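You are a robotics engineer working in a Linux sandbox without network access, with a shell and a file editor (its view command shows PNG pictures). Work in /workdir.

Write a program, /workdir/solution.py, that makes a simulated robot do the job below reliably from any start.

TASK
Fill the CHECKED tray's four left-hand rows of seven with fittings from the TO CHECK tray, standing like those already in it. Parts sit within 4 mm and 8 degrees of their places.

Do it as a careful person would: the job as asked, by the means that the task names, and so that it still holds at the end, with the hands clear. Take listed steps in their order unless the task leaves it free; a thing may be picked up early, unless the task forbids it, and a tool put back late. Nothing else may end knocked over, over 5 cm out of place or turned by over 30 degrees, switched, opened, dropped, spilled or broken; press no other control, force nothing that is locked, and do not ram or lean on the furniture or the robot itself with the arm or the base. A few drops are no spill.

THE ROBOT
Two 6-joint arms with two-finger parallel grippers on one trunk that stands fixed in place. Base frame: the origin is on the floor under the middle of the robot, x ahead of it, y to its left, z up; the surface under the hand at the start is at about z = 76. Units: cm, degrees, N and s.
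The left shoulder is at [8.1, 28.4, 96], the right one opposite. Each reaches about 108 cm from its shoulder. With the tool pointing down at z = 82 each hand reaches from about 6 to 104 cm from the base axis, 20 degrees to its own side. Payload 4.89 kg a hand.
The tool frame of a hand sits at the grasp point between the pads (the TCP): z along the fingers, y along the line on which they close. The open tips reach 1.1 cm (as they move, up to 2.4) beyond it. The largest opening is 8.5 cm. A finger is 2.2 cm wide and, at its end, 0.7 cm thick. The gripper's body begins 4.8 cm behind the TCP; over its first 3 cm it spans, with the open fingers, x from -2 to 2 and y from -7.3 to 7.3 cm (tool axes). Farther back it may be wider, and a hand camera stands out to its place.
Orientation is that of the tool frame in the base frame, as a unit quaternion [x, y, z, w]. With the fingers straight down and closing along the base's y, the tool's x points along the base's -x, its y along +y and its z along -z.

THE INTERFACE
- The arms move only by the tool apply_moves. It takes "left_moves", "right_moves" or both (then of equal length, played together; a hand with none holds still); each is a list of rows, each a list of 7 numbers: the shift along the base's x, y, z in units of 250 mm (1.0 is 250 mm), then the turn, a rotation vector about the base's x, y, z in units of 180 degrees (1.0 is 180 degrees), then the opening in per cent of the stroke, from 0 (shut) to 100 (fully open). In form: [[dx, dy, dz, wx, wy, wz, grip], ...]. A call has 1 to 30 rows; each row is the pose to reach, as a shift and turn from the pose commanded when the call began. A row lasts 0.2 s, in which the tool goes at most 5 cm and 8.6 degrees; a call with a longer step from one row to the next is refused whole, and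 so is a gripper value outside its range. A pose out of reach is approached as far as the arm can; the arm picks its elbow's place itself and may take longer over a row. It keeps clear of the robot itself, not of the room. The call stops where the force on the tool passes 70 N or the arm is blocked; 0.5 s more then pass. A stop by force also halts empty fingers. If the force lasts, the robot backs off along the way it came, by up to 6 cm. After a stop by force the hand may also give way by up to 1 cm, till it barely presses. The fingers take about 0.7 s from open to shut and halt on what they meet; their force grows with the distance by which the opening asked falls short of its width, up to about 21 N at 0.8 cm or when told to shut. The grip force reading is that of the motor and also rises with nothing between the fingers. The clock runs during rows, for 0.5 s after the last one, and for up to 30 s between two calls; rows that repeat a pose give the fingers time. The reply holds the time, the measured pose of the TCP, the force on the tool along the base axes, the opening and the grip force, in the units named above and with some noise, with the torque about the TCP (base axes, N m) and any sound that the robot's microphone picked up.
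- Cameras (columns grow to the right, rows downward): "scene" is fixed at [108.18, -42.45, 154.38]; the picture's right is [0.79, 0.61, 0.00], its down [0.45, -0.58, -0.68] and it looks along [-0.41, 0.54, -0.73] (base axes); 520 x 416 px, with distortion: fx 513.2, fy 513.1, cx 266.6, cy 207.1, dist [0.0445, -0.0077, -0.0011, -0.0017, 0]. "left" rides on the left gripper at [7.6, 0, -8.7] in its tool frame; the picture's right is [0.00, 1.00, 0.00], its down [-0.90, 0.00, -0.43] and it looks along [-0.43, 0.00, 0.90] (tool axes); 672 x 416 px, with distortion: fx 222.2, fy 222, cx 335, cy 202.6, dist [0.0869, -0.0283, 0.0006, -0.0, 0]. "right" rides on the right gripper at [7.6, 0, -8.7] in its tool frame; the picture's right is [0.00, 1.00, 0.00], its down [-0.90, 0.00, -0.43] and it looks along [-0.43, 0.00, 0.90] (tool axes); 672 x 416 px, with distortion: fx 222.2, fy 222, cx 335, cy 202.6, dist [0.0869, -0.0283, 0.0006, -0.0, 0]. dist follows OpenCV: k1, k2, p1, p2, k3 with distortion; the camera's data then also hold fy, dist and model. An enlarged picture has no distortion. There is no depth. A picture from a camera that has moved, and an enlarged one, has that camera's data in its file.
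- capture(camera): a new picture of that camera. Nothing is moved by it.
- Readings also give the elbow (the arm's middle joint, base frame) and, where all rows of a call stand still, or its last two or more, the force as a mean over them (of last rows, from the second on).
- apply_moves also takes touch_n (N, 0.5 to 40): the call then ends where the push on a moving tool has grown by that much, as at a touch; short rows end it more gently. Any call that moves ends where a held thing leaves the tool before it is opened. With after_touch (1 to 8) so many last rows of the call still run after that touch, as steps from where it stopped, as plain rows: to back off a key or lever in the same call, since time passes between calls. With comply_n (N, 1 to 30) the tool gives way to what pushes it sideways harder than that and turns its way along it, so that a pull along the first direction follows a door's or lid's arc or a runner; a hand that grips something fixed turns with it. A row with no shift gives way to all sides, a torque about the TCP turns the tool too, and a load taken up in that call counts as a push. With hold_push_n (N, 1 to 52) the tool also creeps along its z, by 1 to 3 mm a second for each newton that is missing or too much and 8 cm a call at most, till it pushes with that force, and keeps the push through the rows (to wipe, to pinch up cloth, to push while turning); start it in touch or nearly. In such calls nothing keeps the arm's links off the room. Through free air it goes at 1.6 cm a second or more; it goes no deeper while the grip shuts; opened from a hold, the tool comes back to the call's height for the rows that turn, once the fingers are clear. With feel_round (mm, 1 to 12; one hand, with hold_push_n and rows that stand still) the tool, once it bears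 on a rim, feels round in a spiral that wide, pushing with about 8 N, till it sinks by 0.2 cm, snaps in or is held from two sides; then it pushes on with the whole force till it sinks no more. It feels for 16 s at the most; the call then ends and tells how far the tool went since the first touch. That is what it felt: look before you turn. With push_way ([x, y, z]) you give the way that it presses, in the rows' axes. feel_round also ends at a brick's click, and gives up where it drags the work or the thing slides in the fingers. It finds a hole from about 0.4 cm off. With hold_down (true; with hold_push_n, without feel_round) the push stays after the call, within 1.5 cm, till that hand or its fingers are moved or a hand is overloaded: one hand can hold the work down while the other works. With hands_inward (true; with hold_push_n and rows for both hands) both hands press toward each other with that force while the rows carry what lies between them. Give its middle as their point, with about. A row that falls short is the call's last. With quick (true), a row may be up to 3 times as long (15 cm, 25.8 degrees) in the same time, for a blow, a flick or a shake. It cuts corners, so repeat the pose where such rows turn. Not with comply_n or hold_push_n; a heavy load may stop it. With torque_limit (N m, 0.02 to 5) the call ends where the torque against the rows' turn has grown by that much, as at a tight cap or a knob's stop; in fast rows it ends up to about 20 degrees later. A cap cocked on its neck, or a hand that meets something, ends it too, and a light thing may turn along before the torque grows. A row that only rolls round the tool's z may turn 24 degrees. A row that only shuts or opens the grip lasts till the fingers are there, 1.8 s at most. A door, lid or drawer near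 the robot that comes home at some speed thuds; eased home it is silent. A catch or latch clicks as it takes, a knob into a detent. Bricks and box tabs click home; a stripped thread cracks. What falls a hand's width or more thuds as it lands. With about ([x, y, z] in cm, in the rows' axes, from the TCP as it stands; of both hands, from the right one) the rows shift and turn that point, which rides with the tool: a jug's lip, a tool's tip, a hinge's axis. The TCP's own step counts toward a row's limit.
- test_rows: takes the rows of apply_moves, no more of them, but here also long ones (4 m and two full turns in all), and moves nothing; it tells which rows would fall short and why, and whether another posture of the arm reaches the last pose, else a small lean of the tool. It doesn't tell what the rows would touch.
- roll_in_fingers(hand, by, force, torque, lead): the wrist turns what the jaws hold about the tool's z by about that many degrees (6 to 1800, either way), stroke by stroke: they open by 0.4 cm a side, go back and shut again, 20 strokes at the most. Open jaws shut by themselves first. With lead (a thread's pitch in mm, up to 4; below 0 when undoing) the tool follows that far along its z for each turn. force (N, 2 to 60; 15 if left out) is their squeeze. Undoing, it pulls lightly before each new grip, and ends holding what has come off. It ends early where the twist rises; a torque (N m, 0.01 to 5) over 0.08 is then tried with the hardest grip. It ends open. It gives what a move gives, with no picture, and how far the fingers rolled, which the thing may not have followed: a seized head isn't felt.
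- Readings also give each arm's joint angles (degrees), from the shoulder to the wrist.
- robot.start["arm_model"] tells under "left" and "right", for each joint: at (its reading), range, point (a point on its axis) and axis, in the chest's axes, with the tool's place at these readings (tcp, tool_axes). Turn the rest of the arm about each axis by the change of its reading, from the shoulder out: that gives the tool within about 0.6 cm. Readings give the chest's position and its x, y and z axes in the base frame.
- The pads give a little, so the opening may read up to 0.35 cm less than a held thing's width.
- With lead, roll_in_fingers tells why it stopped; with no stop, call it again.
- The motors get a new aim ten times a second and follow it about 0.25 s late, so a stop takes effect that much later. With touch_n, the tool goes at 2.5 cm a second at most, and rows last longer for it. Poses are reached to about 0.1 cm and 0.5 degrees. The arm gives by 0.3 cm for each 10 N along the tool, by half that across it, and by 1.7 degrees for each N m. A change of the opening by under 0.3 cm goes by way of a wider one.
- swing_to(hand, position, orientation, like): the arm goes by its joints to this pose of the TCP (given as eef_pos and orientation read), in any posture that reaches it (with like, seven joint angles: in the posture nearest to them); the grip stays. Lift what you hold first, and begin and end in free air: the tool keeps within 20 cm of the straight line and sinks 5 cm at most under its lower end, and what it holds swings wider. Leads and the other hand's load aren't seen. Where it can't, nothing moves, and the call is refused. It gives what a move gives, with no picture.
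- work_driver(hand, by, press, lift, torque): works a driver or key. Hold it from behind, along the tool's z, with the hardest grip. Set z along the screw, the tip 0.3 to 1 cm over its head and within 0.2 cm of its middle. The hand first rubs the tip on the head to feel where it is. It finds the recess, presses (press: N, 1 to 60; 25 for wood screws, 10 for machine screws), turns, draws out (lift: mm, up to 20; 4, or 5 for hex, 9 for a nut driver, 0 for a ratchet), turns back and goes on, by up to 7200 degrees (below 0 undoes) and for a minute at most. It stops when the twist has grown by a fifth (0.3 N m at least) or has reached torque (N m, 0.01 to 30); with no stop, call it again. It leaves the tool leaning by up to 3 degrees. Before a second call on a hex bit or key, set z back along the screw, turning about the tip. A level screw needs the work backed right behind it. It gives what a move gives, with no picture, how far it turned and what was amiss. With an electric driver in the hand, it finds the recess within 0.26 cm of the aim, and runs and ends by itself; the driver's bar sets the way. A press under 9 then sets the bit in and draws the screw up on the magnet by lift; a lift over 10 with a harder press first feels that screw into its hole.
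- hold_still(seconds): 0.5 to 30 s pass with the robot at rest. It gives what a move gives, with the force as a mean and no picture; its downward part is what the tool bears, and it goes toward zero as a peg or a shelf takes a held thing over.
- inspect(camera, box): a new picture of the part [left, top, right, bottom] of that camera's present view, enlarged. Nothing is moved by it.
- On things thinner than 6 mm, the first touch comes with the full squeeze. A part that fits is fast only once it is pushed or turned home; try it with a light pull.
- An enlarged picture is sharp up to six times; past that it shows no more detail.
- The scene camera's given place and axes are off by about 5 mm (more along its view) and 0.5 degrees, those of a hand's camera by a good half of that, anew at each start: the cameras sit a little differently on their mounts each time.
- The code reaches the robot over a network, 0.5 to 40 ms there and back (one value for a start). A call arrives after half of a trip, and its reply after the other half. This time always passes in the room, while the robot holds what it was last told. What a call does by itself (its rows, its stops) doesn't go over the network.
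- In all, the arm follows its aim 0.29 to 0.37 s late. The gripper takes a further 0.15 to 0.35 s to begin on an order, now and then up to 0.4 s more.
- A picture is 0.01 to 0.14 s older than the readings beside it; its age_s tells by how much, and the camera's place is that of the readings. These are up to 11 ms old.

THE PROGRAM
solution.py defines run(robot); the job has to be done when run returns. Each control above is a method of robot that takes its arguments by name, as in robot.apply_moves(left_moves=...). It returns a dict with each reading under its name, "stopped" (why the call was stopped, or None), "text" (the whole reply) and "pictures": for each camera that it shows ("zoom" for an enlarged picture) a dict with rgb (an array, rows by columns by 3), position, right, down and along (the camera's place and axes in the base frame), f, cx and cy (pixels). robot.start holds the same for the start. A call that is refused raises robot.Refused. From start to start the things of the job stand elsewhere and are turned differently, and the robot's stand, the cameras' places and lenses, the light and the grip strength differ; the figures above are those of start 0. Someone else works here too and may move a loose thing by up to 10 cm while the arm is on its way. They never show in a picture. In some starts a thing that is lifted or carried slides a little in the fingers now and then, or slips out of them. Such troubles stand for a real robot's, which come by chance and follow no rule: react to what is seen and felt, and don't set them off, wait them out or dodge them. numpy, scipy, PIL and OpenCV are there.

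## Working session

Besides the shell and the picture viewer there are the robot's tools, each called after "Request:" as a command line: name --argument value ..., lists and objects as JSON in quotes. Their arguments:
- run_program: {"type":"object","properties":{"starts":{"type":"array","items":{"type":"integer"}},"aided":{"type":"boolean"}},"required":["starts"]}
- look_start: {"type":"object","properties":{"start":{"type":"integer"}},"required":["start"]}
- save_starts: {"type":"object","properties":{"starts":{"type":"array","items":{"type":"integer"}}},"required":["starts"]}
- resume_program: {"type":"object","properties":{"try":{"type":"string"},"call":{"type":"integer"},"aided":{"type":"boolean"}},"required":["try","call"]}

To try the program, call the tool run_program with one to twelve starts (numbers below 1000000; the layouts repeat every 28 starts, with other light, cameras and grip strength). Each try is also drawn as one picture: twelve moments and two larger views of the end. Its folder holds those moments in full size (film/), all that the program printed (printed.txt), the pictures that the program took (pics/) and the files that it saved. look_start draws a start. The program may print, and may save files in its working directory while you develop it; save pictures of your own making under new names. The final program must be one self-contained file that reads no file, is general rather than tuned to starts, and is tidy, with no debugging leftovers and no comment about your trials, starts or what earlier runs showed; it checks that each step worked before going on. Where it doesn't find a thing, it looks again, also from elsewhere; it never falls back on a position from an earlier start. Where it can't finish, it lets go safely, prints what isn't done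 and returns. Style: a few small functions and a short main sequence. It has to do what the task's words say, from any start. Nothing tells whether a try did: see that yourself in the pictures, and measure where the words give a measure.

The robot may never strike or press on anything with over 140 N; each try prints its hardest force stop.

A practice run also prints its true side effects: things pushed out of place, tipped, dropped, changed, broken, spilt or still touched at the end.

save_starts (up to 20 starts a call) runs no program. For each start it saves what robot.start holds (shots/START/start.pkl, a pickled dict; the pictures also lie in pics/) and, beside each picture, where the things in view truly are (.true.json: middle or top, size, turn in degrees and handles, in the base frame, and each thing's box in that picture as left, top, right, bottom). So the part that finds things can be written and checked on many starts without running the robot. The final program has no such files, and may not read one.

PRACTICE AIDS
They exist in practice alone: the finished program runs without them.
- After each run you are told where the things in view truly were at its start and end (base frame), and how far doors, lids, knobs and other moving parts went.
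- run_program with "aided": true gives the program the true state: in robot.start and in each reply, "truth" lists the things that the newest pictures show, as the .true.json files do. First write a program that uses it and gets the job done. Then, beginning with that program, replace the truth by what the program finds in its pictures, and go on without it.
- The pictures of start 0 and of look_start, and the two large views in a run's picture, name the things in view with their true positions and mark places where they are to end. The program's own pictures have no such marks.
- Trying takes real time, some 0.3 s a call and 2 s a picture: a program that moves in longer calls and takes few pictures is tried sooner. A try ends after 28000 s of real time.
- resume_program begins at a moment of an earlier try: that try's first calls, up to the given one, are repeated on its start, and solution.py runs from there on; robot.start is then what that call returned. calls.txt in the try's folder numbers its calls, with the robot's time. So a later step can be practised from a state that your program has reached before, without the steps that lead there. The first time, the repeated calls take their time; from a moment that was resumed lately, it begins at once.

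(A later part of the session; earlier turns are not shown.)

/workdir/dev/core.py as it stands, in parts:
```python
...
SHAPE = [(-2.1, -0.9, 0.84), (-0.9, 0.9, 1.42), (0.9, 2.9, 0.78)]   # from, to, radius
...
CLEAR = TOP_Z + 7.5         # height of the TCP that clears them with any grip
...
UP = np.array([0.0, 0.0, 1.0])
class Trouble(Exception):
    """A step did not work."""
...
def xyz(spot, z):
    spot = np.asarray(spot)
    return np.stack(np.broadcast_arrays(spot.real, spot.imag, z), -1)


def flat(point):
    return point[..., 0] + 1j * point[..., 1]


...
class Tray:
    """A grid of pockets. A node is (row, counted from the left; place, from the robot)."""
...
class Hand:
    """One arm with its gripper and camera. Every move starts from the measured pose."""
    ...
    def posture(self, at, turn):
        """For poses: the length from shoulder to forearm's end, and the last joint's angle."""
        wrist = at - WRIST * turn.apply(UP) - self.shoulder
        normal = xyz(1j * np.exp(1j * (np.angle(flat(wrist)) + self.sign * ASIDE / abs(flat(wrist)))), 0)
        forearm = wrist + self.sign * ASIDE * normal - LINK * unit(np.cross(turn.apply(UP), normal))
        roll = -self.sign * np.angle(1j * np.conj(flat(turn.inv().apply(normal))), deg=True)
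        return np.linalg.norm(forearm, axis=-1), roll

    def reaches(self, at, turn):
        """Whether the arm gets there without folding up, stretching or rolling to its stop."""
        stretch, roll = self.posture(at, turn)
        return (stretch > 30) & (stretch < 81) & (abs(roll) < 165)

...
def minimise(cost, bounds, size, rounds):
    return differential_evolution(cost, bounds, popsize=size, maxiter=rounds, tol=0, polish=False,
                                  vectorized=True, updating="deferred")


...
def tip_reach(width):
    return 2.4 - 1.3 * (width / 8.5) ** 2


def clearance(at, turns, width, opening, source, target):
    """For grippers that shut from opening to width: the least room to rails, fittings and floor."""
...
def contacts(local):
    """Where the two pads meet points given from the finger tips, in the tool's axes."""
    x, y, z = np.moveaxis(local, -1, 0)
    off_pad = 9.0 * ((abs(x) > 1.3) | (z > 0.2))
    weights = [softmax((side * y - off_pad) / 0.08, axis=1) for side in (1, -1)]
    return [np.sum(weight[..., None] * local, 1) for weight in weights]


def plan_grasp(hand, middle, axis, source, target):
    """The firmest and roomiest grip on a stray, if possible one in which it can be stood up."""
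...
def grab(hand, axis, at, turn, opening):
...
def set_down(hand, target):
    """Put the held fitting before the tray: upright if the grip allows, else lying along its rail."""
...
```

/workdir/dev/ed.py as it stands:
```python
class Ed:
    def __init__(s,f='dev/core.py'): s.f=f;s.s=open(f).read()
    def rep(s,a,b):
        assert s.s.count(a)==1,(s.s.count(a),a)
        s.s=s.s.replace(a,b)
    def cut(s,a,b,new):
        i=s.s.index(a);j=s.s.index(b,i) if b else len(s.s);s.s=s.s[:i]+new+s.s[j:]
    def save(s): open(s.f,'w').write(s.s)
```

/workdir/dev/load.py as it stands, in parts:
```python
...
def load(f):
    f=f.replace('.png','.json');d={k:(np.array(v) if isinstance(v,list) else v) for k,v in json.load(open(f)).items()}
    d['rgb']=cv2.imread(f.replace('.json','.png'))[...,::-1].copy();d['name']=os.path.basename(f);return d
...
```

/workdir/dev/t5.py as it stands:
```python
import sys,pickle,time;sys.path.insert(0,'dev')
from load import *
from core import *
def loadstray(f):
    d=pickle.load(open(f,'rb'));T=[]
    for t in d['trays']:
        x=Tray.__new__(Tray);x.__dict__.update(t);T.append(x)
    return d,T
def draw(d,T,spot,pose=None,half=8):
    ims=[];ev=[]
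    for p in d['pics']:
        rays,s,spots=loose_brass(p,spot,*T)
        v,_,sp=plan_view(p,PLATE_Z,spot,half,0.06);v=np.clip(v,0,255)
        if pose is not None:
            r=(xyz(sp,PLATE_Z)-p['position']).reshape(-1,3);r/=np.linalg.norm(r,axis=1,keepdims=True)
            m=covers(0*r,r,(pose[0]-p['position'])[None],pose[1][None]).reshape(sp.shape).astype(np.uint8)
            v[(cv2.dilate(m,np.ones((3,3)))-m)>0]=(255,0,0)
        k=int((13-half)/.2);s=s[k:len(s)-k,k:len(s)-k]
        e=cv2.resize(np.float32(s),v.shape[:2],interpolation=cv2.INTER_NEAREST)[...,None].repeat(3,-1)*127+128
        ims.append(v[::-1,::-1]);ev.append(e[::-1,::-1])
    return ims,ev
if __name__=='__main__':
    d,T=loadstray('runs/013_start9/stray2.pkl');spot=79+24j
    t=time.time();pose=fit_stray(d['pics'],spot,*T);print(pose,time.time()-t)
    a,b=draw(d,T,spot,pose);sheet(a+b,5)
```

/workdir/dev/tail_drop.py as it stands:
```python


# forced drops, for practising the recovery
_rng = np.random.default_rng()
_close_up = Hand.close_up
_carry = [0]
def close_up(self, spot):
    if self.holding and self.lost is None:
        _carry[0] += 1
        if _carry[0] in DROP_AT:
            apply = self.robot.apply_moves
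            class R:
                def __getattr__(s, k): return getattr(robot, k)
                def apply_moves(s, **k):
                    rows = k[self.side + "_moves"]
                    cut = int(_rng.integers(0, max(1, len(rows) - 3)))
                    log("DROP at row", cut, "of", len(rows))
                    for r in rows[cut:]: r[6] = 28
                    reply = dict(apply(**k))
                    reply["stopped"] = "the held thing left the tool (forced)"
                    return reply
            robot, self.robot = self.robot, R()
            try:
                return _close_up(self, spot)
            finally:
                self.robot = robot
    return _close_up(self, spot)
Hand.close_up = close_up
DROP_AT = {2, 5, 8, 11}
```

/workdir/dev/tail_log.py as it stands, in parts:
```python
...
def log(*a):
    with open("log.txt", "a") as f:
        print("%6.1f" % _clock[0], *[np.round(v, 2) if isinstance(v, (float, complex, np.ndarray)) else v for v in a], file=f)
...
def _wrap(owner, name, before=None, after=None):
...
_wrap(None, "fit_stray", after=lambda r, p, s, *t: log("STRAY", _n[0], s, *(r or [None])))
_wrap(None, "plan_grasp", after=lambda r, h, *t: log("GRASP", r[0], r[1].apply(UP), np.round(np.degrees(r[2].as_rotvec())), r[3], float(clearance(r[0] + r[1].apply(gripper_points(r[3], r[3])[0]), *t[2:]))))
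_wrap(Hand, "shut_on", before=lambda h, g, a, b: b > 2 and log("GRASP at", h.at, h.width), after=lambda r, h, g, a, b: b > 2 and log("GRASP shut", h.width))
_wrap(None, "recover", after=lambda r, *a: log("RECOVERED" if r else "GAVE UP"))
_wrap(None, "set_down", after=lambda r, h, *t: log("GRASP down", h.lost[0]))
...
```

View /workdir/view/a.png

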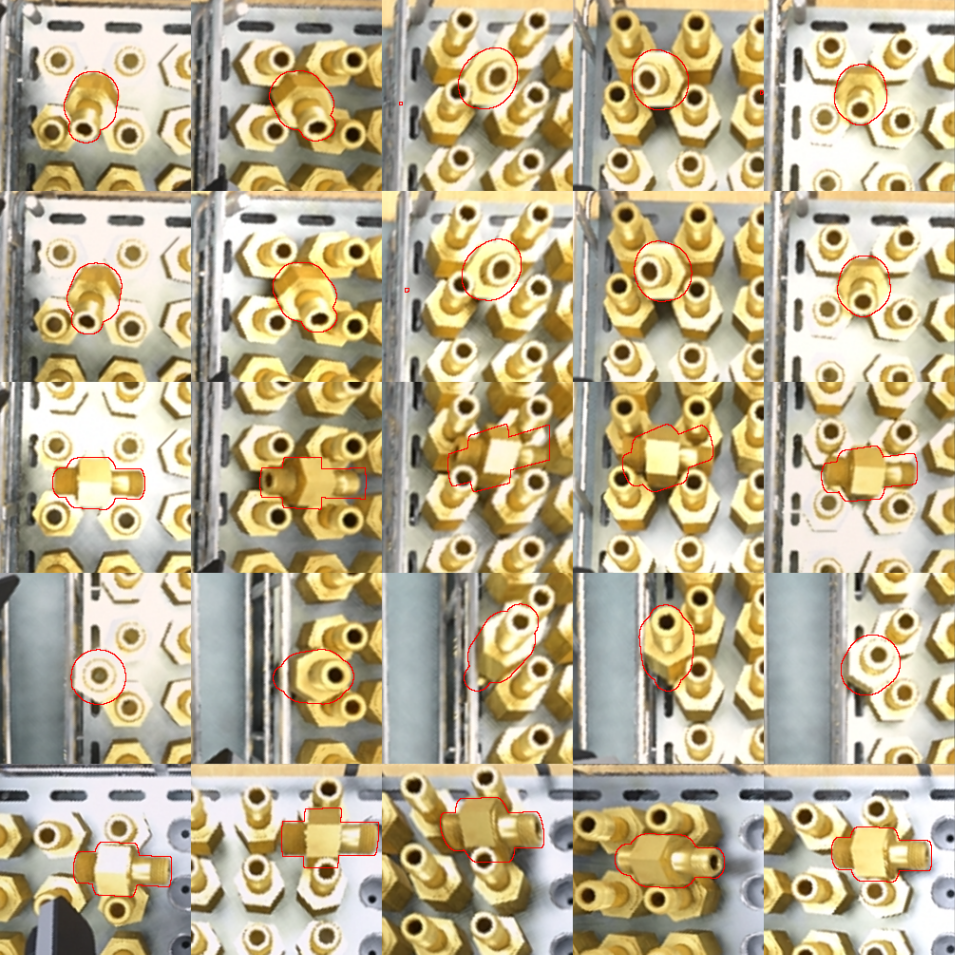

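```bash
cd /workdir; cat > /tmp/e6.py <<'E'
import sys;sys.path.insert(0,'dev')
from ed import Ed
e=Ed()
e.cut('def plan_grasp(','def grab(','''def plan_grasp(hand, middle, axis, source, target):
    """The firmest and roomiest grip on a stray, if possible one in which it can be stood up."""
    frame = Rotation.align_vectors([axis], [UP])[0]
    surface = frame.apply(np.concatenate([xyz(radius * np.exp(2j * np.pi * np.arange(16) / 16), z)
                                          for *ends, radius in SHAPE for z in np.linspace(*ends, 6)]))

    def grips(guesses):
        skew, along, spin, pitch, aside, deep, spare = guesses
        turns = frame * Rotation.from_euler("ZXY", np.c_[spin, skew, pitch], degrees=True)
        tips = along[:, None] * axis + turns.apply(xyz(aside, deep))
        one, two = contacts((surface - tips[:, None]) @ turns.as_matrix())
        width = np.maximum(one[:, 1] - two[:, 1] + 0.1, 0.1)
        at = middle + tips + turns.apply(xyz(0.5j * (one + two)[:, 1], -tip_reach(width)))
        tool, opening = turns.apply(UP), width + 2 * spare
        on_pad = np.min([np.minimum(1.1 - abs(c[:, 0]), -c[:, 2]) for c in (one, two)], 0)
        firm = (1.5 * np.tanh(2 * on_pad) - np.linalg.norm((one - two)[:, ::2], axis=1) / width
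                - 0.5 * abs(np.sin(np.radians(2 * skew))) - 0.3 * turns.apply([0, 1, 0])[:, 2] ** 2)
        room = np.minimum(clearance(at, turns, width, opening, source, target), spare - 0.15)
        stands = np.clip(-tool @ axis / 0.76, -1, 1) ** 5
        possible = (hand.reaches(xyz(flat(at - 3 * tool), CLEAR), turns) & (tool[:, 2] < -0.55)
                    & (opening < 8.4))
        return firm + np.minimum(3 * room, np.tanh(2 * room)) + 0.4 * stands - 9 * ~possible, at, turns, opening

    free = [(-200, 200), (-200, 200), (-0.9, 0.9), (0.1, 1.4), (0.3, 1)]
    fits = [minimise(lambda guesses: -grips(guesses)[0], [*kind, *free], 12, 60).x for kind in GRIPS]
    score, at, turns, opening = grips(np.transpose(fits))
    best = int(score.argmax())
    if score[best] < -0.7:
        raise Trouble("a dropped fitting lies where the fingers cannot get at it")
    return at[best], turns[best], opening[best]


''')
e.rep('''HEX_Z = ''','''GRIPS = [((-8, 8), (-0.2, 0.2)), ((-8, 8), (2.0, 2.6)), ((-8, 8), (-1.9, -1.5)),    # skew, place:
         ((75, 105), (0.3, 0.5)), ((-90, 90), (-1, 2))]     # hexagon, either end, lengthwise, any
HEX_Z = ''')
e.save()
E
python3 /tmp/e6.py; python3 dev/t7.py 016_start2:{1,4,7,13,23,24} 016_start7:{1,5} 016_start13:2 016_start14:9 016_start16:{3,11} 015_start2:2
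```

```text
start2:1 [72.6  9.  80.6] [-0.58  0.81  0.11] 7s | lean 14 ax [ 0.96 -0.01 -0.28] mid [ 0.9 -0.   1.8] op 3.5 room -0.01 13s
start2:1 [72.6  9.  80.6] [-0.58  0.81  0.11] 8s | lean 26 ax [-0.87 -0.01 -0.49] mid [-0.9  0.   2. ] op 3.6 room 0.10 14s
start2:4 [ 47.8 -10.1  77.2] [-0.49  0.87 -0.01] 11s | lean 53 ax [-0.61  0.01 -0.8 ] mid [-0.4 -0.   1.6] op 4.8 room 1.16 9s
start2:4 [ 47.8 -10.1  77.2] [-0.48  0.88 -0.01] 11s | lean 0 ax [1.   0.   0.01] mid [-0.1 -0.   1.3] op 4.9 room 1.38 10s
start2:7 [60.3  2.5 77.4] [-0.81  0.59  0.03] 9s | lean 3 ax [-0.58  0.82 -0.03] mid [ 0.3 -0.3  1.6] op 6.7 room 0.48 11s
start2:7 [60.3  2.5 77.4] [-0.8   0.59  0.07] 8s | lean 3 ax [-0.55  0.83 -0.08] mid [ 0.3 -0.3  1.3] op 6.3 room 0.34 11s
start2:13 [82.4 -4.9 81.5] [-0.46  0.13  0.88] 3s | lean 54 ax [ 0.58  0.   -0.81] mid [-2.2 -0.   4. ] op 2.9 room 0.50 12s
start2:13 [82.4 -4.9 81.5] [-0.47  0.14  0.87] 3s | lean 48 ax [ 0.51  0.   -0.86] mid [-1.8 -0.   3.8] op 2.6 room 0.23 12s
start2:23 [75.3 -4.7 81.8] [-0.02 -0.86  0.51] 3s | lean 41 ax [ 0.67  0.06 -0.74] mid [-2.3 -0.1  3.8] op 2.2 room 0.07 13s
start2:23 [75.3 -4.7 81.9] [-0.02 -0.99 -0.12] 3s | lean 0 ax [ 0.99 -0.    0.12] mid [-0.   0.   1.6] op 4.8 room -0.06 11s
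start2:24 [75.2 -4.5 81.3] [ 0.05 -0.88  0.48] 3s | lean 46 ax [ 0.23  0.97 -0.11] mid [-0.7 -0.4  1.4] op 6.3 room -0.16 12s
start2:24 [75.2 -4.5 81.3] [ 0.03 -0.9   0.43] 3s | lean 53 ax [ 0.27  0.96 -0.08] mid [-0.9 -0.4  1.5] op 6.0 room 0.01 12s
start7:1 [81.2  9.4 81.4] [-0.    0.94  0.34] 6s | lean 24 ax [1.   0.   0.02] mid [-2.2 -0.   1.8] op 2.7 room -0.09 12s
start7:1 [81.2  9.3 81.4] [-0.01  0.94  0.34] 7s | lean 48 ax [0.88 0.   0.47] mid [-2.6 -0.   1. ] op 2.2 room -0.01 11s
start7:5 [83.9  8.6 80.8] [ 0.97  0.26 -0.03] 7s | lean 32 ax [-0.03 -1.    0.01] mid [0.9 0.4 1.8] op 6.1 room 0.24 12s
start7:5 [84.   8.6 80.8] [ 0.97  0.25 -0.03] 7s | lean 18 ax [0.14 0.99 0.09] mid [-0.2 -0.4  1.1] op 6.0 room 0.27 13s
start13:2 [75.8  9.  77.3] [-0.99  0.16  0.02] 9s | lean 6 ax [-0.12  0.99 -0.  ] mid [-0.3 -0.4  1.3] op 6.4 room 0.41 10s
start13:2 [75.8  9.  77.3] [-0.99  0.16  0.01] 9s | lean 0 ax [-0.11  0.99 -0.01] mid [-0.9 -0.4  1.5] op 6.9 room 0.53 9s
start14:9 [ 91.  -10.3  82.4] [-0.05 -1.    0.08] 3s | lean 52 ax [-0.56  0.   -0.83] mid [ 1.8 -0.   3.7] op 2.9 room 0.52 9s
start14:9 [ 91.  -10.3  82.4] [-0.05 -1.    0.09] 3s | lean 51 ax [-0.56 -0.   -0.83] mid [1.8 0.  3.7] op 2.9 room 0.51 10s
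start16:3 [76.  -4.4 82.1] [0.8  0.24 0.55] 3s | lean 37 ax [-0.72 -0.   -0.69] mid [2.2 0.  3.4] op 2.5 room 0.32 9s
start16:3 [75.9 -4.5 82.3] [0.81 0.27 0.53] 4s | lean 36 ax [-0.74  0.   -0.67] mid [ 2.2 -0.   3.4] op 2.5 room 0.32 10s
start16:11 [67.6 -4.1 82.4] [0.24 0.97 0.07] 3s | lean 4 ax [-0.  1.  0.] mid [ 0.7 -0.4  1.5] op 6.4 room -0.08 9s
start16:11 [67.6 -4.1 82.4] [0.24 0.97 0.07] 3s | lean 4 ax [-0.  1.  0.] mid [ 0.7 -0.4  1.5] op 6.5 room -0.07 9s
start2:2 [66.2 -1.  82.3] [-0.05  0.07 -1.  ] 6s | lean 56 ax [0.85 0.01 0.53] mid [2.1 0.  2.8] op 3.0 room 0.54 8s
start2:2 [66.2 -1.  82.3] [-0.05  0.06 -1.  ] 6s | lean 57 ax [ 0.86 -0.    0.5 ] mid [ 2.1 -0.   2.8] op 3.6 room 0.51 7s
```

```bash
cd /workdir; python3 - <<'E'
import sys;sys.path.insert(0,'dev')
from ed import Ed
e=Ed('dev/tail_log.py')
e.cut('_wrap(None, "plan_grasp"','_wrap(Hand, "shut_on"','''def _plan(r, h, m, a, *t):
    at, turn, op = r
    log("GRASP lean", int(np.degrees(np.arccos(-turn.apply(UP)[2]))), "ax", turn.inv().apply(a), "mid", np.round(turn.inv().apply(m - at), 1), "op", float(op), "room", float(clearance(at[None], Rotation.concatenate([turn]), np.array([op - .6]), np.array([op]), *t)[0]))
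    h.planned = at
_wrap(None, "plan_grasp", after=_plan)
''')
e.cut('_wrap(Hand, "shut_on"','_wrap(None, "recover"','''_wrap(Hand, "shut_on", before=lambda h, g, a, b: b > 2 and log("GRASP short by", float(np.linalg.norm(h.at - h.planned))), after=lambda r, h, g, a, b: b > 2 and log("GRASP shut", h.width))
''')
e.save()
e=Ed('dev/tail_drop.py')
e.rep('DROP_AT = {2, 5, 8, 11}','''DROP_AT = {2, 5, 8, 11, 14}
_recover = recover
def recover(*a):
    if not _recover(*a):
        raise SystemExit
    return True
_run = run
def run(robot):
    try:
        _run(robot)
    except SystemExit:
        pass
print = print_''')
e.save()
E
cat dev/core.py dev/tail_log.py dev/tail_drop.py > solution.py; python3 -c "import solution"
```

```text
(no output)
```

Request:
run_program --starts '[2,7,20,13,16,17]'

```text
start 2: the program crashed; ended at 2 s after 1 calls; force stops 0; side effects: none; picture: runs/017_start2/film.png
truly, at the start (base frame, cm): brass fitting middle [83.0, -2.8, 80.7], turned 86.0 degrees; brass fitting middle [83.1, -6.5, 80.7], turned 35.0 degrees; brass fitting middle [83.1, -10.1, 80.7], turned 79.0 degrees; brass fitting middle [79.3, -10.2, 80.7], turned -77.0 degrees; brass fitting middle [61.0, -2.8, 80.7], turned -26.0 degrees; brass fitting middle [64.6, -2.7, 80.7], turned -150.0 degrees; brass fitting middle [68.3, -2.8, 80.7], turned 160.0 degrees; brass fitting middle [72.0, -2.7, 80.7], turned -28.0 degrees; brass fitting middle [75.7, -2.8, 80.7], turned -31.0 degrees; brass fitting middle [79.4, -2.8, 80.7], turned 144.0 degrees; brass fitting middle [60.9, -6.4, 80.7], turned -139.0 degrees; brass fitting middle [64.7, -6.4, 80.7], turned 159.0 degrees; brass fitting middle [68.3, -6.4, 80.7], turned -142.0 degrees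; brass fitting middle [71.9, -6.4, 80.7], turned -85.0 degrees; brass fitting middle [75.6, -6.5, 80.7], turned 143.0 degrees; brass fitting middle [79.3, -6.5, 80.7], turned 144.0 degrees
truly, at the end (base frame, cm): brass fitting middle [83.0, -2.8, 80.7], turned 86.0 degrees; brass fitting middle [83.1, -6.5, 80.7], turned 35.0 degrees; brass fitting middle [83.1, -10.1, 80.7], turned 79.0 degrees; brass fitting middle [79.3, -10.2, 80.7], turned -77.0 degrees; brass fitting middle [61.0, -2.8, 80.7], turned -26.0 degrees; brass fitting middle [64.6, -2.7, 80.7], turned -150.0 degrees; brass fitting middle [68.3, -2.8, 80.7], turned 160.0 degrees; brass fitting middle [72.0, -2.7, 80.7], turned -28.0 degrees; brass fitting middle [75.7, -2.8, 80.7], turned -31.0 degrees; brass fitting middle [79.4, -2.8, 80.7], turned 144.0 degrees; brass fitting middle [60.9, -6.4, 80.7], turned -139.0 degrees; brass fitting middle [64.7, -6.4, 80.7], turned 159.0 degrees; brass fitting middle [68.3, -6.4, 80.7], turned -142.0 degrees; brass fitting middle [71.9, -6.4, 80.7], turned -85.0 degrees; brass fitting middle [75.6, -6.5, 80.7], turned 143.0 degrees; brass fitting middle [79.3, -6.5, 80.7], turned 144.0 degrees
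Traceback (most recent call last):
  File "solution.py", line 973, in run
    _run(robot)
    ~~~~^^^^^^^
  File "solution.py", line 868, in run
    attempt(job.other.park)
    ~~~~~~~^^^^^^^^^^^^^^^^
  File "solution.py", line 45, in attempt
    step(*arguments)
    ~~~~^^^^^^^^^^^^
  File "solution.py", line 389, in park
    self.swing(spot, self.turned(spot, 0, 0))
    ~~~~~~~~~~^^^^^^^^^^^^^^^^^^^^^^^^^^^^^^^
  File "solution.py", line 896, in new
    if after: after(r, *a, **k)
              ~~~~~^^^^^^^^^^^^
  File "solution.py", line 910, in <lambda>
    _wrap(Hand, "swing", after=lambda r, h, s, t: log("  swung", h.side, h.at, h.reply[h.side + "_joint angles"]))
                                                  ~~~^^^^^^^^^^^^^^^^^^^^^^^^^^^^^^^^^^^^^^^^^^^^^^^^^^^^^^^^^^^^
  File "solution.py", line 882, in log
    print("%6.1f" % _clock[0], *[np.round(v, 2) if isinstance(v, (float, complex, np.ndarray)) else v for v in a], file=f)
    ~~~~~^^^^^^^^^^^^^^^^^^^^^^^^^^^^^^^^^^^^^^^^^^^^^^^^^^^^^^^^^^^^^^^^^^^^^^^^^^^^^^^^^^^^^^^^^^^^^^^^^^^^^^^^^^^^^^^^^
TypeError: print_() got an unexpected keyword argument 'file'

start 7: the program crashed; ended at 2 s after 1 calls; force stops 0; side effects: none; picture: runs/017_start7/film.png
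truly, at the start (base frame, cm): brass fitting middle [93.0, -2.8, 80.7], turned 86.0 degrees; brass fitting middle [93.1, -6.5, 80.7], turned 35.0 degrees; brass fitting middle [93.1, -10.1, 80.7], turned 79.0 degrees; brass fitting middle [89.3, -10.2, 80.7], turned -77.0 degrees; brass fitting middle [71.0, -2.8, 80.7], turned -26.0 degrees; brass fitting middle [74.6, -2.7, 80.7], turned -150.0 degrees; brass fitting middle [78.3, -2.8, 80.7], turned 160.0 degrees; brass fitting middle [82.0, -2.7, 80.7], turned -28.0 degrees; brass fitting middle [85.7, -2.8, 80.7], turned -31.0 degrees; brass fitting middle [89.4, -2.8, 80.7], turned 144.0 degrees; brass fitting middle [70.9, -6.4, 80.7], turned -139.0 degrees; brass fitting middle [74.7, -6.4, 80.7], turned 159.0 degrees; brass fitting middle [78.3, -6.4, 80.7], turned -142.0 degrees; brass fitting middle [81.9, -6.5, 80.7], turned -85.0 degrees; brass fitting middle [85.6, -6.5, 80.7], turned 143.0 degrees; brass fitting middle [89.3, -6.5, 80.7], turned 144.0 degrees
truly, at the end (base frame, cm): brass fitting middle [93.0, -2.8, 80.7], turned 86.0 degrees; brass fitting middle [93.1, -6.5, 80.7], turned 35.0 degrees; brass fitting middle [93.1, -10.1, 80.7], turned 79.0 degrees; brass fitting middle [89.3, -10.2, 80.7], turned -77.0 degrees; brass fitting middle [71.0, -2.8, 80.7], turned -26.0 degrees; brass fitting middle [74.6, -2.7, 80.7], turned -150.0 degrees; brass fitting middle [78.3, -2.8, 80.7], turned 160.0 degrees; brass fitting middle [82.0, -2.7, 80.7], turned -28.0 degrees; brass fitting middle [85.7, -2.8, 80.7], turned -31.0 degrees; brass fitting middle [89.4, -2.8, 80.7], turned 144.0 degrees; brass fitting middle [70.9, -6.4, 80.7], turned -139.0 degrees; brass fitting middle [74.7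, -6.4, 80.7], turned 159.0 degrees; brass fitting middle [78.3, -6.4, 80.7], turned -142.0 degrees; brass fitting middle [81.9, -6.5, 80.7], turned -85.0 degrees; brass fitting middle [85.6, -6.5, 80.7], turned 143.0 degrees; brass fitting middle [89.3, -6.5, 80.7], turned 144.0 degrees
Traceback (most recent call last):
  File "solution.py", line 973, in run
    _run(robot)
    ~~~~^^^^^^^
  File "solution.py", line 868, in run
    attempt(job.other.park)
    ~~~~~~~^^^^^^^^^^^^^^^^
  File "solution.py", line 45, in attempt
    step(*arguments)
    ~~~~^^^^^^^^^^^^
  File "solution.py", line 389, in park
    self.swing(spot, self.turned(spot, 0, 0))
    ~~~~~~~~~~^^^^^^^^^^^^^^^^^^^^^^^^^^^^^^^
  File "solution.py", line 896, in new
    if after: after(r, *a, **k)
              ~~~~~^^^^^^^^^^^^
  File "solution.py", line 910, in <lambda>
    _wrap(Hand, "swing", after=lambda r, h, s, t: log("  swung", h.side, h.at, h.reply[h.side + "_joint angles"]))
                                                  ~~~^^^^^^^^^^^^^^^^^^^^^^^^^^^^^^^^^^^^^^^^^^^^^^^^^^^^^^^^^^^^
  File "solution.py", line 882, in log
    print("%6.1f" % _clock[0], *[np.round(v, 2) if isinstance(v, (float, complex, np.ndarray)) else v for v in a], file=f)
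    ~~~~~^^^^^^^^^^^^^^^^^^^^^^^^^^^^^^^^^^^^^^^^^^^^^^^^^^^^^^^^^^^^^^^^^^^^^^^^^^^^^^^^^^^^^^^^^^^^^^^^^^^^^^^^^^^^^^^^^
TypeError: print_() got an unexpected keyword argument 'file'

start 20: the program crashed; ended at 2 s after 1 calls; force stops 0; side effects: none; picture: runs/017_start20/film.png
truly, at the start (base frame, cm): brass fitting middle [83.0, 12.2, 80.7], turned 86.0 degrees; brass fitting middle [83.1, 8.5, 80.7], turned 35.0 degrees; brass fitting middle [83.1, 4.9, 80.7], turned 79.0 degrees; brass fitting middle [79.3, 4.8, 80.7], turned -77.0 degrees; brass fitting middle [61.0, 12.2, 80.7], turned -26.0 degrees; brass fitting middle [64.6, 12.3, 80.7], turned -150.0 degrees; brass fitting middle [68.3, 12.2, 80.7], turned 160.0 degrees; brass fitting middle [72.0, 12.3, 80.7], turned -28.0 degrees; brass fitting middle [75.7, 12.2, 80.7], turned -31.0 degrees; brass fitting middle [79.4, 12.2, 80.7], turned 144.0 degrees; brass fitting middle [60.9, 8.6, 80.7], turned -139.0 degrees; brass fitting middle [64.7, 8.6, 80.7], turned 159.0 degrees; brass fitting middle [68.3, 8.6, 80.7], turned -142.0 degrees; brass fitting middle [72.0, 8.6, 80.7], turned -85.0 degrees; brass fitting middle [75.6, 8.5, 80.7], turned 143.0 degrees; brass fitting middle [79.3, 8.5, 80.7], turned 144.0 degrees
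truly, at the end (base frame, cm): brass fitting middle [83.0, 12.2, 80.7], turned 86.0 degrees; brass fitting middle [83.1, 8.5, 80.7], turned 35.0 degrees; brass fitting middle [83.1, 4.9, 80.7], turned 79.0 degrees; brass fitting middle [79.3, 4.8, 80.7], turned -77.0 degrees; brass fitting middle [61.0, 12.2, 80.7], turned -26.0 degrees; brass fitting middle [64.6, 12.3, 80.7], turned -150.0 degrees; brass fitting middle [68.3, 12.2, 80.7], turned 160.0 degrees; brass fitting middle [72.0, 12.3, 80.7], turned -28.0 degrees; brass fitting middle [75.7, 12.2, 80.7], turned -31.0 degrees; brass fitting middle [79.4, 12.2, 80.7], turned 144.0 degrees; brass fitting middle [60.9, 8.6, 80.7], turned -139.0 degrees; brass fitting middle [64.7, 8.6, 80.7], turned 159.0 degrees; brass fitting middle [68.3, 8.6, 80.7], turned -142.0 degrees; brass fitting middle [72.0, 8.6, 80.7], turned -85.0 degrees; brass fitting middle [75.6, 8.5, 80.7], turned 143.0 degrees; brass fitting middle [79.3, 8.5, 80.7], turned 144.0 degrees
Traceback (most recent call last):
  File "solution.py", line 973, in run
    _run(robot)
    ~~~~^^^^^^^
  File "solution.py", line 868, in run
    attempt(job.other.park)
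    ~~~~~~~^^^^^^^^^^^^^^^^
  File "solution.py", line 45, in attempt
    step(*arguments)
    ~~~~^^^^^^^^^^^^
  File "solution.py", line 389, in park
    self.swing(spot, self.turned(spot, 0, 0))
    ~~~~~~~~~~^^^^^^^^^^^^^^^^^^^^^^^^^^^^^^^
  File "solution.py", line 896, in new
    if after: after(r, *a, **k)
              ~~~~~^^^^^^^^^^^^
  File "solution.py", line 910, in <lambda>
    _wrap(Hand, "swing", after=lambda r, h, s, t: log("  swung", h.side, h.at, h.reply[h.side + "_joint angles"]))
                                                  ~~~^^^^^^^^^^^^^^^^^^^^^^^^^^^^^^^^^^^^^^^^^^^^^^^^^^^^^^^^^^^^
  File "solution.py", line 882, in log
    print("%6.1f" % _clock[0], *[np.round(v, 2) if isinstance(v, (float, complex, np.ndarray)) else v for v in a], file=f)
    ~~~~~^^^^^^^^^^^^^^^^^^^^^^^^^^^^^^^^^^^^^^^^^^^^^^^^^^^^^^^^^^^^^^^^^^^^^^^^^^^^^^^^^^^^^^^^^^^^^^^^^^^^^^^^^^^^^^^^^
TypeError: print_() got an unexpected keyword argument 'file'

start 13: the program crashed; ended at 2 s after 1 calls; force stops 0; side effects: none; picture: runs/017_start13/film.png
truly, at the start (base frame, cm): brass fitting middle [93.0, 2.2, 80.7], turned 86.0 degrees; brass fitting middle [93.1, -1.5, 80.7], turned 35.0 degrees; brass fitting middle [93.1, -5.1, 80.7], turned 79.0 degrees; brass fitting middle [89.3, -5.2, 80.7], turned -77.0 degrees; brass fitting middle [71.0, 2.2, 80.7], turned -26.0 degrees; brass fitting middle [74.6, 2.3, 80.7], turned -150.0 degrees; brass fitting middle [78.3, 2.2, 80.7], turned 160.0 degrees; brass fitting middle [82.0, 2.3, 80.7], turned -28.0 degrees; brass fitting middle [85.7, 2.2, 80.7], turned -31.0 degrees; brass fitting middle [89.4, 2.2, 80.7], turned 144.0 degrees; brass fitting middle [70.9, -1.4, 80.7], turned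 -139.0 degrees; brass fitting middle [74.7, -1.4, 80.7], turned 159.0 degrees; brass fitting middle [78.3, -1.4, 80.7], turned -142.0 degrees; brass fitting middle [82.0, -1.5, 80.7], turned -85.0 degrees; brass fitting middle [85.6, -1.5, 80.7], turned 143.0 degrees; brass fitting middle [89.3, -1.5, 80.7], turned 144.0 degrees
truly, at the end (base frame, cm): brass fitting middle [93.0, 2.2, 80.7], turned 86.0 degrees; brass fitting middle [93.1, -1.5, 80.7], turned 35.0 degrees; brass fitting middle [93.1, -5.1, 80.7], turned 79.0 degrees; brass fitting middle [89.3, -5.2, 80.7], turned -77.0 degrees; brass fitting middle [71.0, 2.2, 80.7], turned -26.0 degrees; brass fitting middle [74.6, 2.3, 80.7], turned -150.0 degrees; brass fitting middle [78.3, 2.2, 80.7], turned 160.0 degrees; brass fitting middle [82.0, 2.3, 80.7], turned -28.0 degrees; brass fitting middle [85.7, 2.2, 80.7], turned -31.0 degrees; brass fitting middle [89.4, 2.2, 80.7], turned 144.0 degrees; brass fitting middle [70.9, -1.4, 80.7], turned -139.0 degrees; brass fitting middle [74.7, -1.4, 80.7], turned 159.0 degrees; brass fitting middle [78.3, -1.4, 80.7], turned -142.0 degrees; brass fitting middle [82.0, -1.5, 80.7], turned -85.0 degrees; brass fitting middle [85.6, -1.5, 80.7], turned 143.0 degrees; brass fitting middle [89.3, -1.5, 80.7], turned 144.0 degrees
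Traceback (most recent call last):
  File "solution.py", line 973, in run
    _run(robot)
    ~~~~^^^^^^^
  File "solution.py", line 868, in run
    attempt(job.other.park)
    ~~~~~~~^^^^^^^^^^^^^^^^
  File "solution.py", line 45, in attempt
    step(*arguments)
    ~~~~^^^^^^^^^^^^
  File "solution.py", line 389, in park
    self.swing(spot, self.turned(spot, 0, 0))
    ~~~~~~~~~~^^^^^^^^^^^^^^^^^^^^^^^^^^^^^^^
  File "solution.py", line 896, in new
    if after: after(r, *a, **k)
              ~~~~~^^^^^^^^^^^^
  File "solution.py", line 910, in <lambda>
    _wrap(Hand, "swing", after=lambda r, h, s, t: log("  swung", h.side, h.at, h.reply[h.side + "_joint angles"]))
                                                  ~~~^^^^^^^^^^^^^^^^^^^^^^^^^^^^^^^^^^^^^^^^^^^^^^^^^^^^^^^^^^^^
  File "solution.py", line 882, in log
    print("%6.1f" % _clock[0], *[np.round(v, 2) if isinstance(v, (float, complex, np.ndarray)) else v for v in a], file=f)
    ~~~~~^^^^^^^^^^^^^^^^^^^^^^^^^^^^^^^^^^^^^^^^^^^^^^^^^^^^^^^^^^^^^^^^^^^^^^^^^^^^^^^^^^^^^^^^^^^^^^^^^^^^^^^^^^^^^^^^^
TypeError: print_() got an unexpected keyword argument 'file'

start 16: the program crashed; ended at 2 s after 1 calls; force stops 0; side effects: none; picture: runs/017_start16/film.png
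truly, at the start (base frame, cm): brass fitting middle [88.0, -2.8, 80.7], turned 86.0 degrees; brass fitting middle [88.1, -6.5, 80.7], turned 35.0 degrees; brass fitting middle [88.1, -10.1, 80.7], turned 79.0 degrees; brass fitting middle [84.3, -10.2, 80.7], turned -77.0 degrees; brass fitting middle [66.0, -2.8, 80.7], turned -26.0 degrees; brass fitting middle [69.6, -2.7, 80.7], turned -150.0 degrees; brass fitting middle [73.3, -2.8, 80.7], turned 160.0 degrees; brass fitting middle [77.0, -2.7, 80.7], turned -28.0 degrees; brass fitting middle [80.7, -2.8, 80.7], turned -31.0 degrees; brass fitting middle [84.4, -2.8, 80.7], turned 144.0 degrees; brass fitting middle [65.9, -6.4, 80.7], turned -139.0 degrees; brass fitting middle [69.7, -6.4, 80.7], turned 159.0 degrees; brass fitting middle [73.3, -6.4, 80.7], turned -142.0 degrees; brass fitting middle [77.0, -6.4, 80.7], turned -85.0 degrees; brass fitting middle [80.6, -6.5, 80.7], turned 143.0 degrees; brass fitting middle [84.3, -6.5, 80.7], turned 144.0 degrees
truly, at the end (base frame, cm): brass fitting middle [88.0, -2.8, 80.7], turned 86.0 degrees; brass fitting middle [88.1, -6.5, 80.7], turned 35.0 degrees; brass fitting middle [88.1, -10.1, 80.7], turned 79.0 degrees; brass fitting middle [84.3, -10.2, 80.7], turned -77.0 degrees; brass fitting middle [66.0, -2.8, 80.7], turned -26.0 degrees; brass fitting middle [69.6, -2.7, 80.7], turned -150.0 degrees; brass fitting middle [73.3, -2.8, 80.7], turned 160.0 degrees; brass fitting middle [77.0, -2.7, 80.7], turned -28.0 degrees; brass fitting middle [80.7, -2.8, 80.7], turned -31.0 degrees; brass fitting middle [84.4, -2.8, 80.7], turned 144.0 degrees; brass fitting middle [65.9, -6.4, 80.7], turned -139.0 degrees; brass fitting middle [69.7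, -6.4, 80.7], turned 159.0 degrees; brass fitting middle [73.3, -6.4, 80.7], turned -142.0 degrees; brass fitting middle [77.0, -6.4, 80.7], turned -85.0 degrees; brass fitting middle [80.6, -6.5, 80.7], turned 143.0 degrees; brass fitting middle [84.3, -6.5, 80.7], turned 144.0 degrees
Traceback (most recent call last):
  File "solution.py", line 973, in run
    _run(robot)
    ~~~~^^^^^^^
  File "solution.py", line 868, in run
    attempt(job.other.park)
    ~~~~~~~^^^^^^^^^^^^^^^^
  File "solution.py", line 45, in attempt
    step(*arguments)
    ~~~~^^^^^^^^^^^^
  File "solution.py", line 389, in park
    self.swing(spot, self.turned(spot, 0, 0))
    ~~~~~~~~~~^^^^^^^^^^^^^^^^^^^^^^^^^^^^^^^
  File "solution.py", line 896, in new
    if after: after(r, *a, **k)
              ~~~~~^^^^^^^^^^^^
  File "solution.py", line 910, in <lambda>
    _wrap(Hand, "swing", after=lambda r, h, s, t: log("  swung", h.side, h.at, h.reply[h.side + "_joint angles"]))
                                                  ~~~^^^^^^^^^^^^^^^^^^^^^^^^^^^^^^^^^^^^^^^^^^^^^^^^^^^^^^^^^^^^
  File "solution.py", line 882, in log
    print("%6.1f" % _clock[0], *[np.round(v, 2) if isinstance(v, (float, complex, np.ndarray)) else v for v in a], file=f)
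    ~~~~~^^^^^^^^^^^^^^^^^^^^^^^^^^^^^^^^^^^^^^^^^^^^^^^^^^^^^^^^^^^^^^^^^^^^^^^^^^^^^^^^^^^^^^^^^^^^^^^^^^^^^^^^^^^^^^^^^
TypeError: print_() got an unexpected keyword argument 'file'

start 17: the program crashed; ended at 2 s after 1 calls; force stops 0; side effects: none; picture: runs/017_start17/film.png
truly, at the start (base frame, cm): brass fitting middle [98.0, 2.2, 80.7], turned 86.0 degrees; brass fitting middle [98.1, -1.5, 80.7], turned 35.0 degrees; brass fitting middle [98.1, -5.1, 80.7], turned 79.0 degrees; brass fitting middle [94.3, -5.2, 80.7], turned -77.0 degrees; brass fitting middle [76.0, 2.2, 80.7], turned -26.0 degrees; brass fitting middle [79.6, 2.3, 80.7], turned -150.0 degrees; brass fitting middle [83.3, 2.2, 80.7], turned 160.0 degrees; brass fitting middle [87.0, 2.3, 80.7], turned -28.0 degrees; brass fitting middle [90.7, 2.2, 80.7], turned -31.0 degrees; brass fitting middle [94.4, 2.2, 80.7], turned 144.0 degrees; brass fitting middle [75.9, -1.4, 80.7], turned -139.0 degrees; brass fitting middle [79.7, -1.4, 80.7], turned 159.0 degrees; brass fitting middle [83.3, -1.4, 80.7], turned -142.0 degrees; brass fitting middle [87.0, -1.5, 80.7], turned -85.0 degrees; brass fitting middle [90.6, -1.5, 80.7], turned 143.0 degrees; brass fitting middle [94.3, -1.5, 80.7], turned 144.0 degrees
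truly, at the end (base frame, cm): brass fitting middle [98.0, 2.2, 80.7], turned 86.0 degrees; brass fitting middle [98.1, -1.5, 80.7], turned 35.0 degrees; brass fitting middle [98.1, -5.1, 80.7], turned 79.0 degrees; brass fitting middle [94.3, -5.2, 80.7], turned -77.0 degrees; brass fitting middle [76.0, 2.2, 80.7], turned -26.0 degrees; brass fitting middle [79.6, 2.3, 80.7], turned -150.0 degrees; brass fitting middle [83.3, 2.2, 80.7], turned 160.0 degrees; brass fitting middle [87.0, 2.3, 80.7], turned -28.0 degrees; brass fitting middle [90.7, 2.2, 80.7], turned -31.0 degrees; brass fitting middle [94.4, 2.2, 80.7], turned 144.0 degrees; brass fitting middle [75.9, -1.4, 80.7], turned -139.0 degrees; brass fitting middle [79.7, -1.4, 80.7], turned 159.0 degrees; brass fitting middle [83.3, -1.4, 80.7], turned -142.0 degrees; brass fitting middle [87.0, -1.5, 80.7], turned -85.0 degrees; brass fitting middle [90.6, -1.5, 80.7], turned 143.0 degrees; brass fitting middle [94.3, -1.5, 80.7], turned 144.0 degrees
Traceback (most recent call last):
  File "solution.py", line 973, in run
    _run(robot)
    ~~~~^^^^^^^
  File "solution.py", line 868, in run
    attempt(job.other.park)
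    ~~~~~~~^^^^^^^^^^^^^^^^
  File "solution.py", line 45, in attempt
    step(*arguments)
    ~~~~^^^^^^^^^^^^
  File "solution.py", line 389, in park
    self.swing(spot, self.turned(spot, 0, 0))
    ~~~~~~~~~~^^^^^^^^^^^^^^^^^^^^^^^^^^^^^^^
  File "solution.py", line 896, in new
    if after: after(r, *a, **k)
              ~~~~~^^^^^^^^^^^^
  File "solution.py", line 910, in <lambda>
    _wrap(Hand, "swing", after=lambda r, h, s, t: log("  swung", h.side, h.at, h.reply[h.side + "_joint angles"]))
                                                  ~~~^^^^^^^^^^^^^^^^^^^^^^^^^^^^^^^^^^^^^^^^^^^^^^^^^^^^^^^^^^^^
  File "solution.py", line 882, in log
    print("%6.1f" % _clock[0], *[np.round(v, 2) if isinstance(v, (float, complex, np.ndarray)) else v for v in a], file=f)
    ~~~~~^^^^^^^^^^^^^^^^^^^^^^^^^^^^^^^^^^^^^^^^^^^^^^^^^^^^^^^^^^^^^^^^^^^^^^^^^^^^^^^^^^^^^^^^^^^^^^^^^^^^^^^^^^^^^^^^^
TypeError: print_() got an unexpected keyword argument 'file'
```

```bash
cd /workdir; sed -i 's/^        print("%6.1f"/        __import__("builtins").print("%6.1f"/' dev/tail_log.py; cat dev/core.py dev/tail_log.py dev/tail_drop.py > solution.py; cat > dev/smoke.py <<'E'
import sys,pickle,os,time;sys.path.insert(0,'/workdir');os.chdir('/tmp')
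import solution as S,numpy as np
from scipy.spatial.transform import Rotation as R
class Fake:
    class Refused(Exception):pass
    def __init__(s):
        s.start=pickle.load(open('/workdir/shots/2/start.pkl','rb'));s.r=dict(s.start)
    def apply_moves(s,touch_n=None,**k):
        (key,rows),=k.items();side=key.split('_')[0];assert len(rows)<=30,len(rows);r=np.array(rows[-1]);s.r=dict(s.r,stopped='touch' if touch_n==3 else None)
        s.r[side+'_eef_pos']=np.array(s.r[side+'_eef_pos'])+25*r[:3];s.r[side+'_orientation']=(R.from_rotvec(r[3:6]*np.pi)*R.from_quat(s.r[side+'_orientation'])).as_quat();s.r[side+'_gripper_width']=max(2.8,r[6]*.085)
        if touch_n==3: print('down',np.round(R.from_quat(s.r[side+'_orientation']).apply(h.axis),2),np.round(R.from_quat(s.r[side+'_orientation']).apply([0,0,1]),2))
        return s.r
    def swing_to(s,hand,position,orientation,like):
        s.r=dict(s.r,stopped=None);s.r[hand+'_eef_pos']=position;s.r[hand+'_orientation']=orientation;return s.r
    def capture(s,camera): return s.start
f=Fake();h=S.Hand(f,'left');d=pickle.load(open('/workdir/runs/016_start2/stray4.pkl','rb'));T=[]
for t in d['trays']:
    x=S.Tray.__new__(S.Tray);x.__dict__.update(t);T.append(x)
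for m,a in(([47.8,-13.7,77.2],[0,1,0]),([47.8,-13.7,77.2],[0,-1,0]),([60.3,2.5,77.4],[-.8,.6,0])):
    m,a=np.array(m),np.array(a,float)
    S.grab(h,a,*S.plan_grasp(h,m,a,*T));print(np.round(h.axis,2),np.round(h.turn.apply([0,0,1]),2),h.posture(h.at,h.turn));t=time.time();S.set_down(h,T[1]);print(time.time()-t)
S.run(Fake()) if len(sys.argv)>1 else 0
E
python3 dev/smoke.py 1; tail -3 /tmp/log.txt; rm /tmp/log.txt
```

```text
[ 0.67 -0.   -0.74] [-0.   -0.74 -0.67] (np.float64(45.30672674707021), np.float64(-51.91745402699877))
down [0.01 0.02 1.  ] [ 0.35  0.55 -0.76]
0.3730599880218506
[ 0.  1. -0.] [ 0.  0. -1.] (np.float64(59.36100735735766), np.float64(-137.49243799300757))
down [ 0.01 -1.   -0.01] [-0.01  0.01 -1.  ]
0.43044209480285645
[-0.63  0.78 -0.03] [ 0.17  0.17 -0.97] (np.float64(54.74637128608641), np.float64(120.72501292741784))
down [-0.01  1.   -0.  ] [-0.09 -0.04 -0.99]
0.4854421615600586
   0.0   swung left [ 80.86 -14.25 102.2 ] [-2.5, 8.0, 0.0, 94.4, 102.4, 90.0, -2.5]
   0.0   swung left [ 52.   42.  102.2] [-2.5, 8.0, 0.0, 94.4, 102.4, 90.0, -2.5]
   0.0 PRINT Not done: the trays were not found.
```

```bash
cd /workdir; cat > /tmp/e7.py <<'E'
import sys;sys.path.insert(0,'dev')
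from ed import Ed
e=Ed()
e.cut('''    cost = (np.minimum(6 *''','''    turn = turns[int(cost''','''    upright = 6 * np.arccos(axes[:, 2])
    lying = 1 + 3 * abs(axes[:, 2]) + 0.5 * abs(np.angle(flat(axes) / (1j * hand.sign * ahead)))
    cost = (np.minimum(upright, lying) + rolling / 500 + turns.apply(UP)[:, 2]
            + 9 * ((rolling > 165) | ~hand.reaches(above, turns)))
''')
e.rep('upright = 6 *','upright = 10 *')
e.rep('-1, 1) ** 5','-1, 1) ** 3')
e.rep("upright if the grip allows, else lying along its rail.","upright if the grip allows, else lying, top to the arm.")
e.save()
E
python3 /tmp/e7.py; cat dev/core.py dev/tail_log.py dev/tail_drop.py > solution.py; python3 dev/smoke.py; rm /tmp/log.txt
```

```text
[ 0.67 -0.   -0.74] [-0.   -0.74 -0.67] (np.float64(45.32732439631196), np.float64(-51.8646797352058))
down [-0.    0.01  1.  ] [ 0.12  0.65 -0.75]
0.5351576805114746
[-0.67  0.   -0.75] [ 0.    0.75 -0.67] (np.float64(77.44912715540207), np.float64(-27.627116309702043))
down [ 0.02 -0.02  1.  ] [ 0.21 -0.61 -0.76]
0.47270965576171875
[ 0.63 -0.77 -0.06] [ 0.17  0.13 -0.98] (np.float64(53.920646081494205), np.float64(-60.078092265648415))
down [-0.03  1.   -0.  ] [ 0.13 -0.06 -0.99]
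0.508913516998291
```

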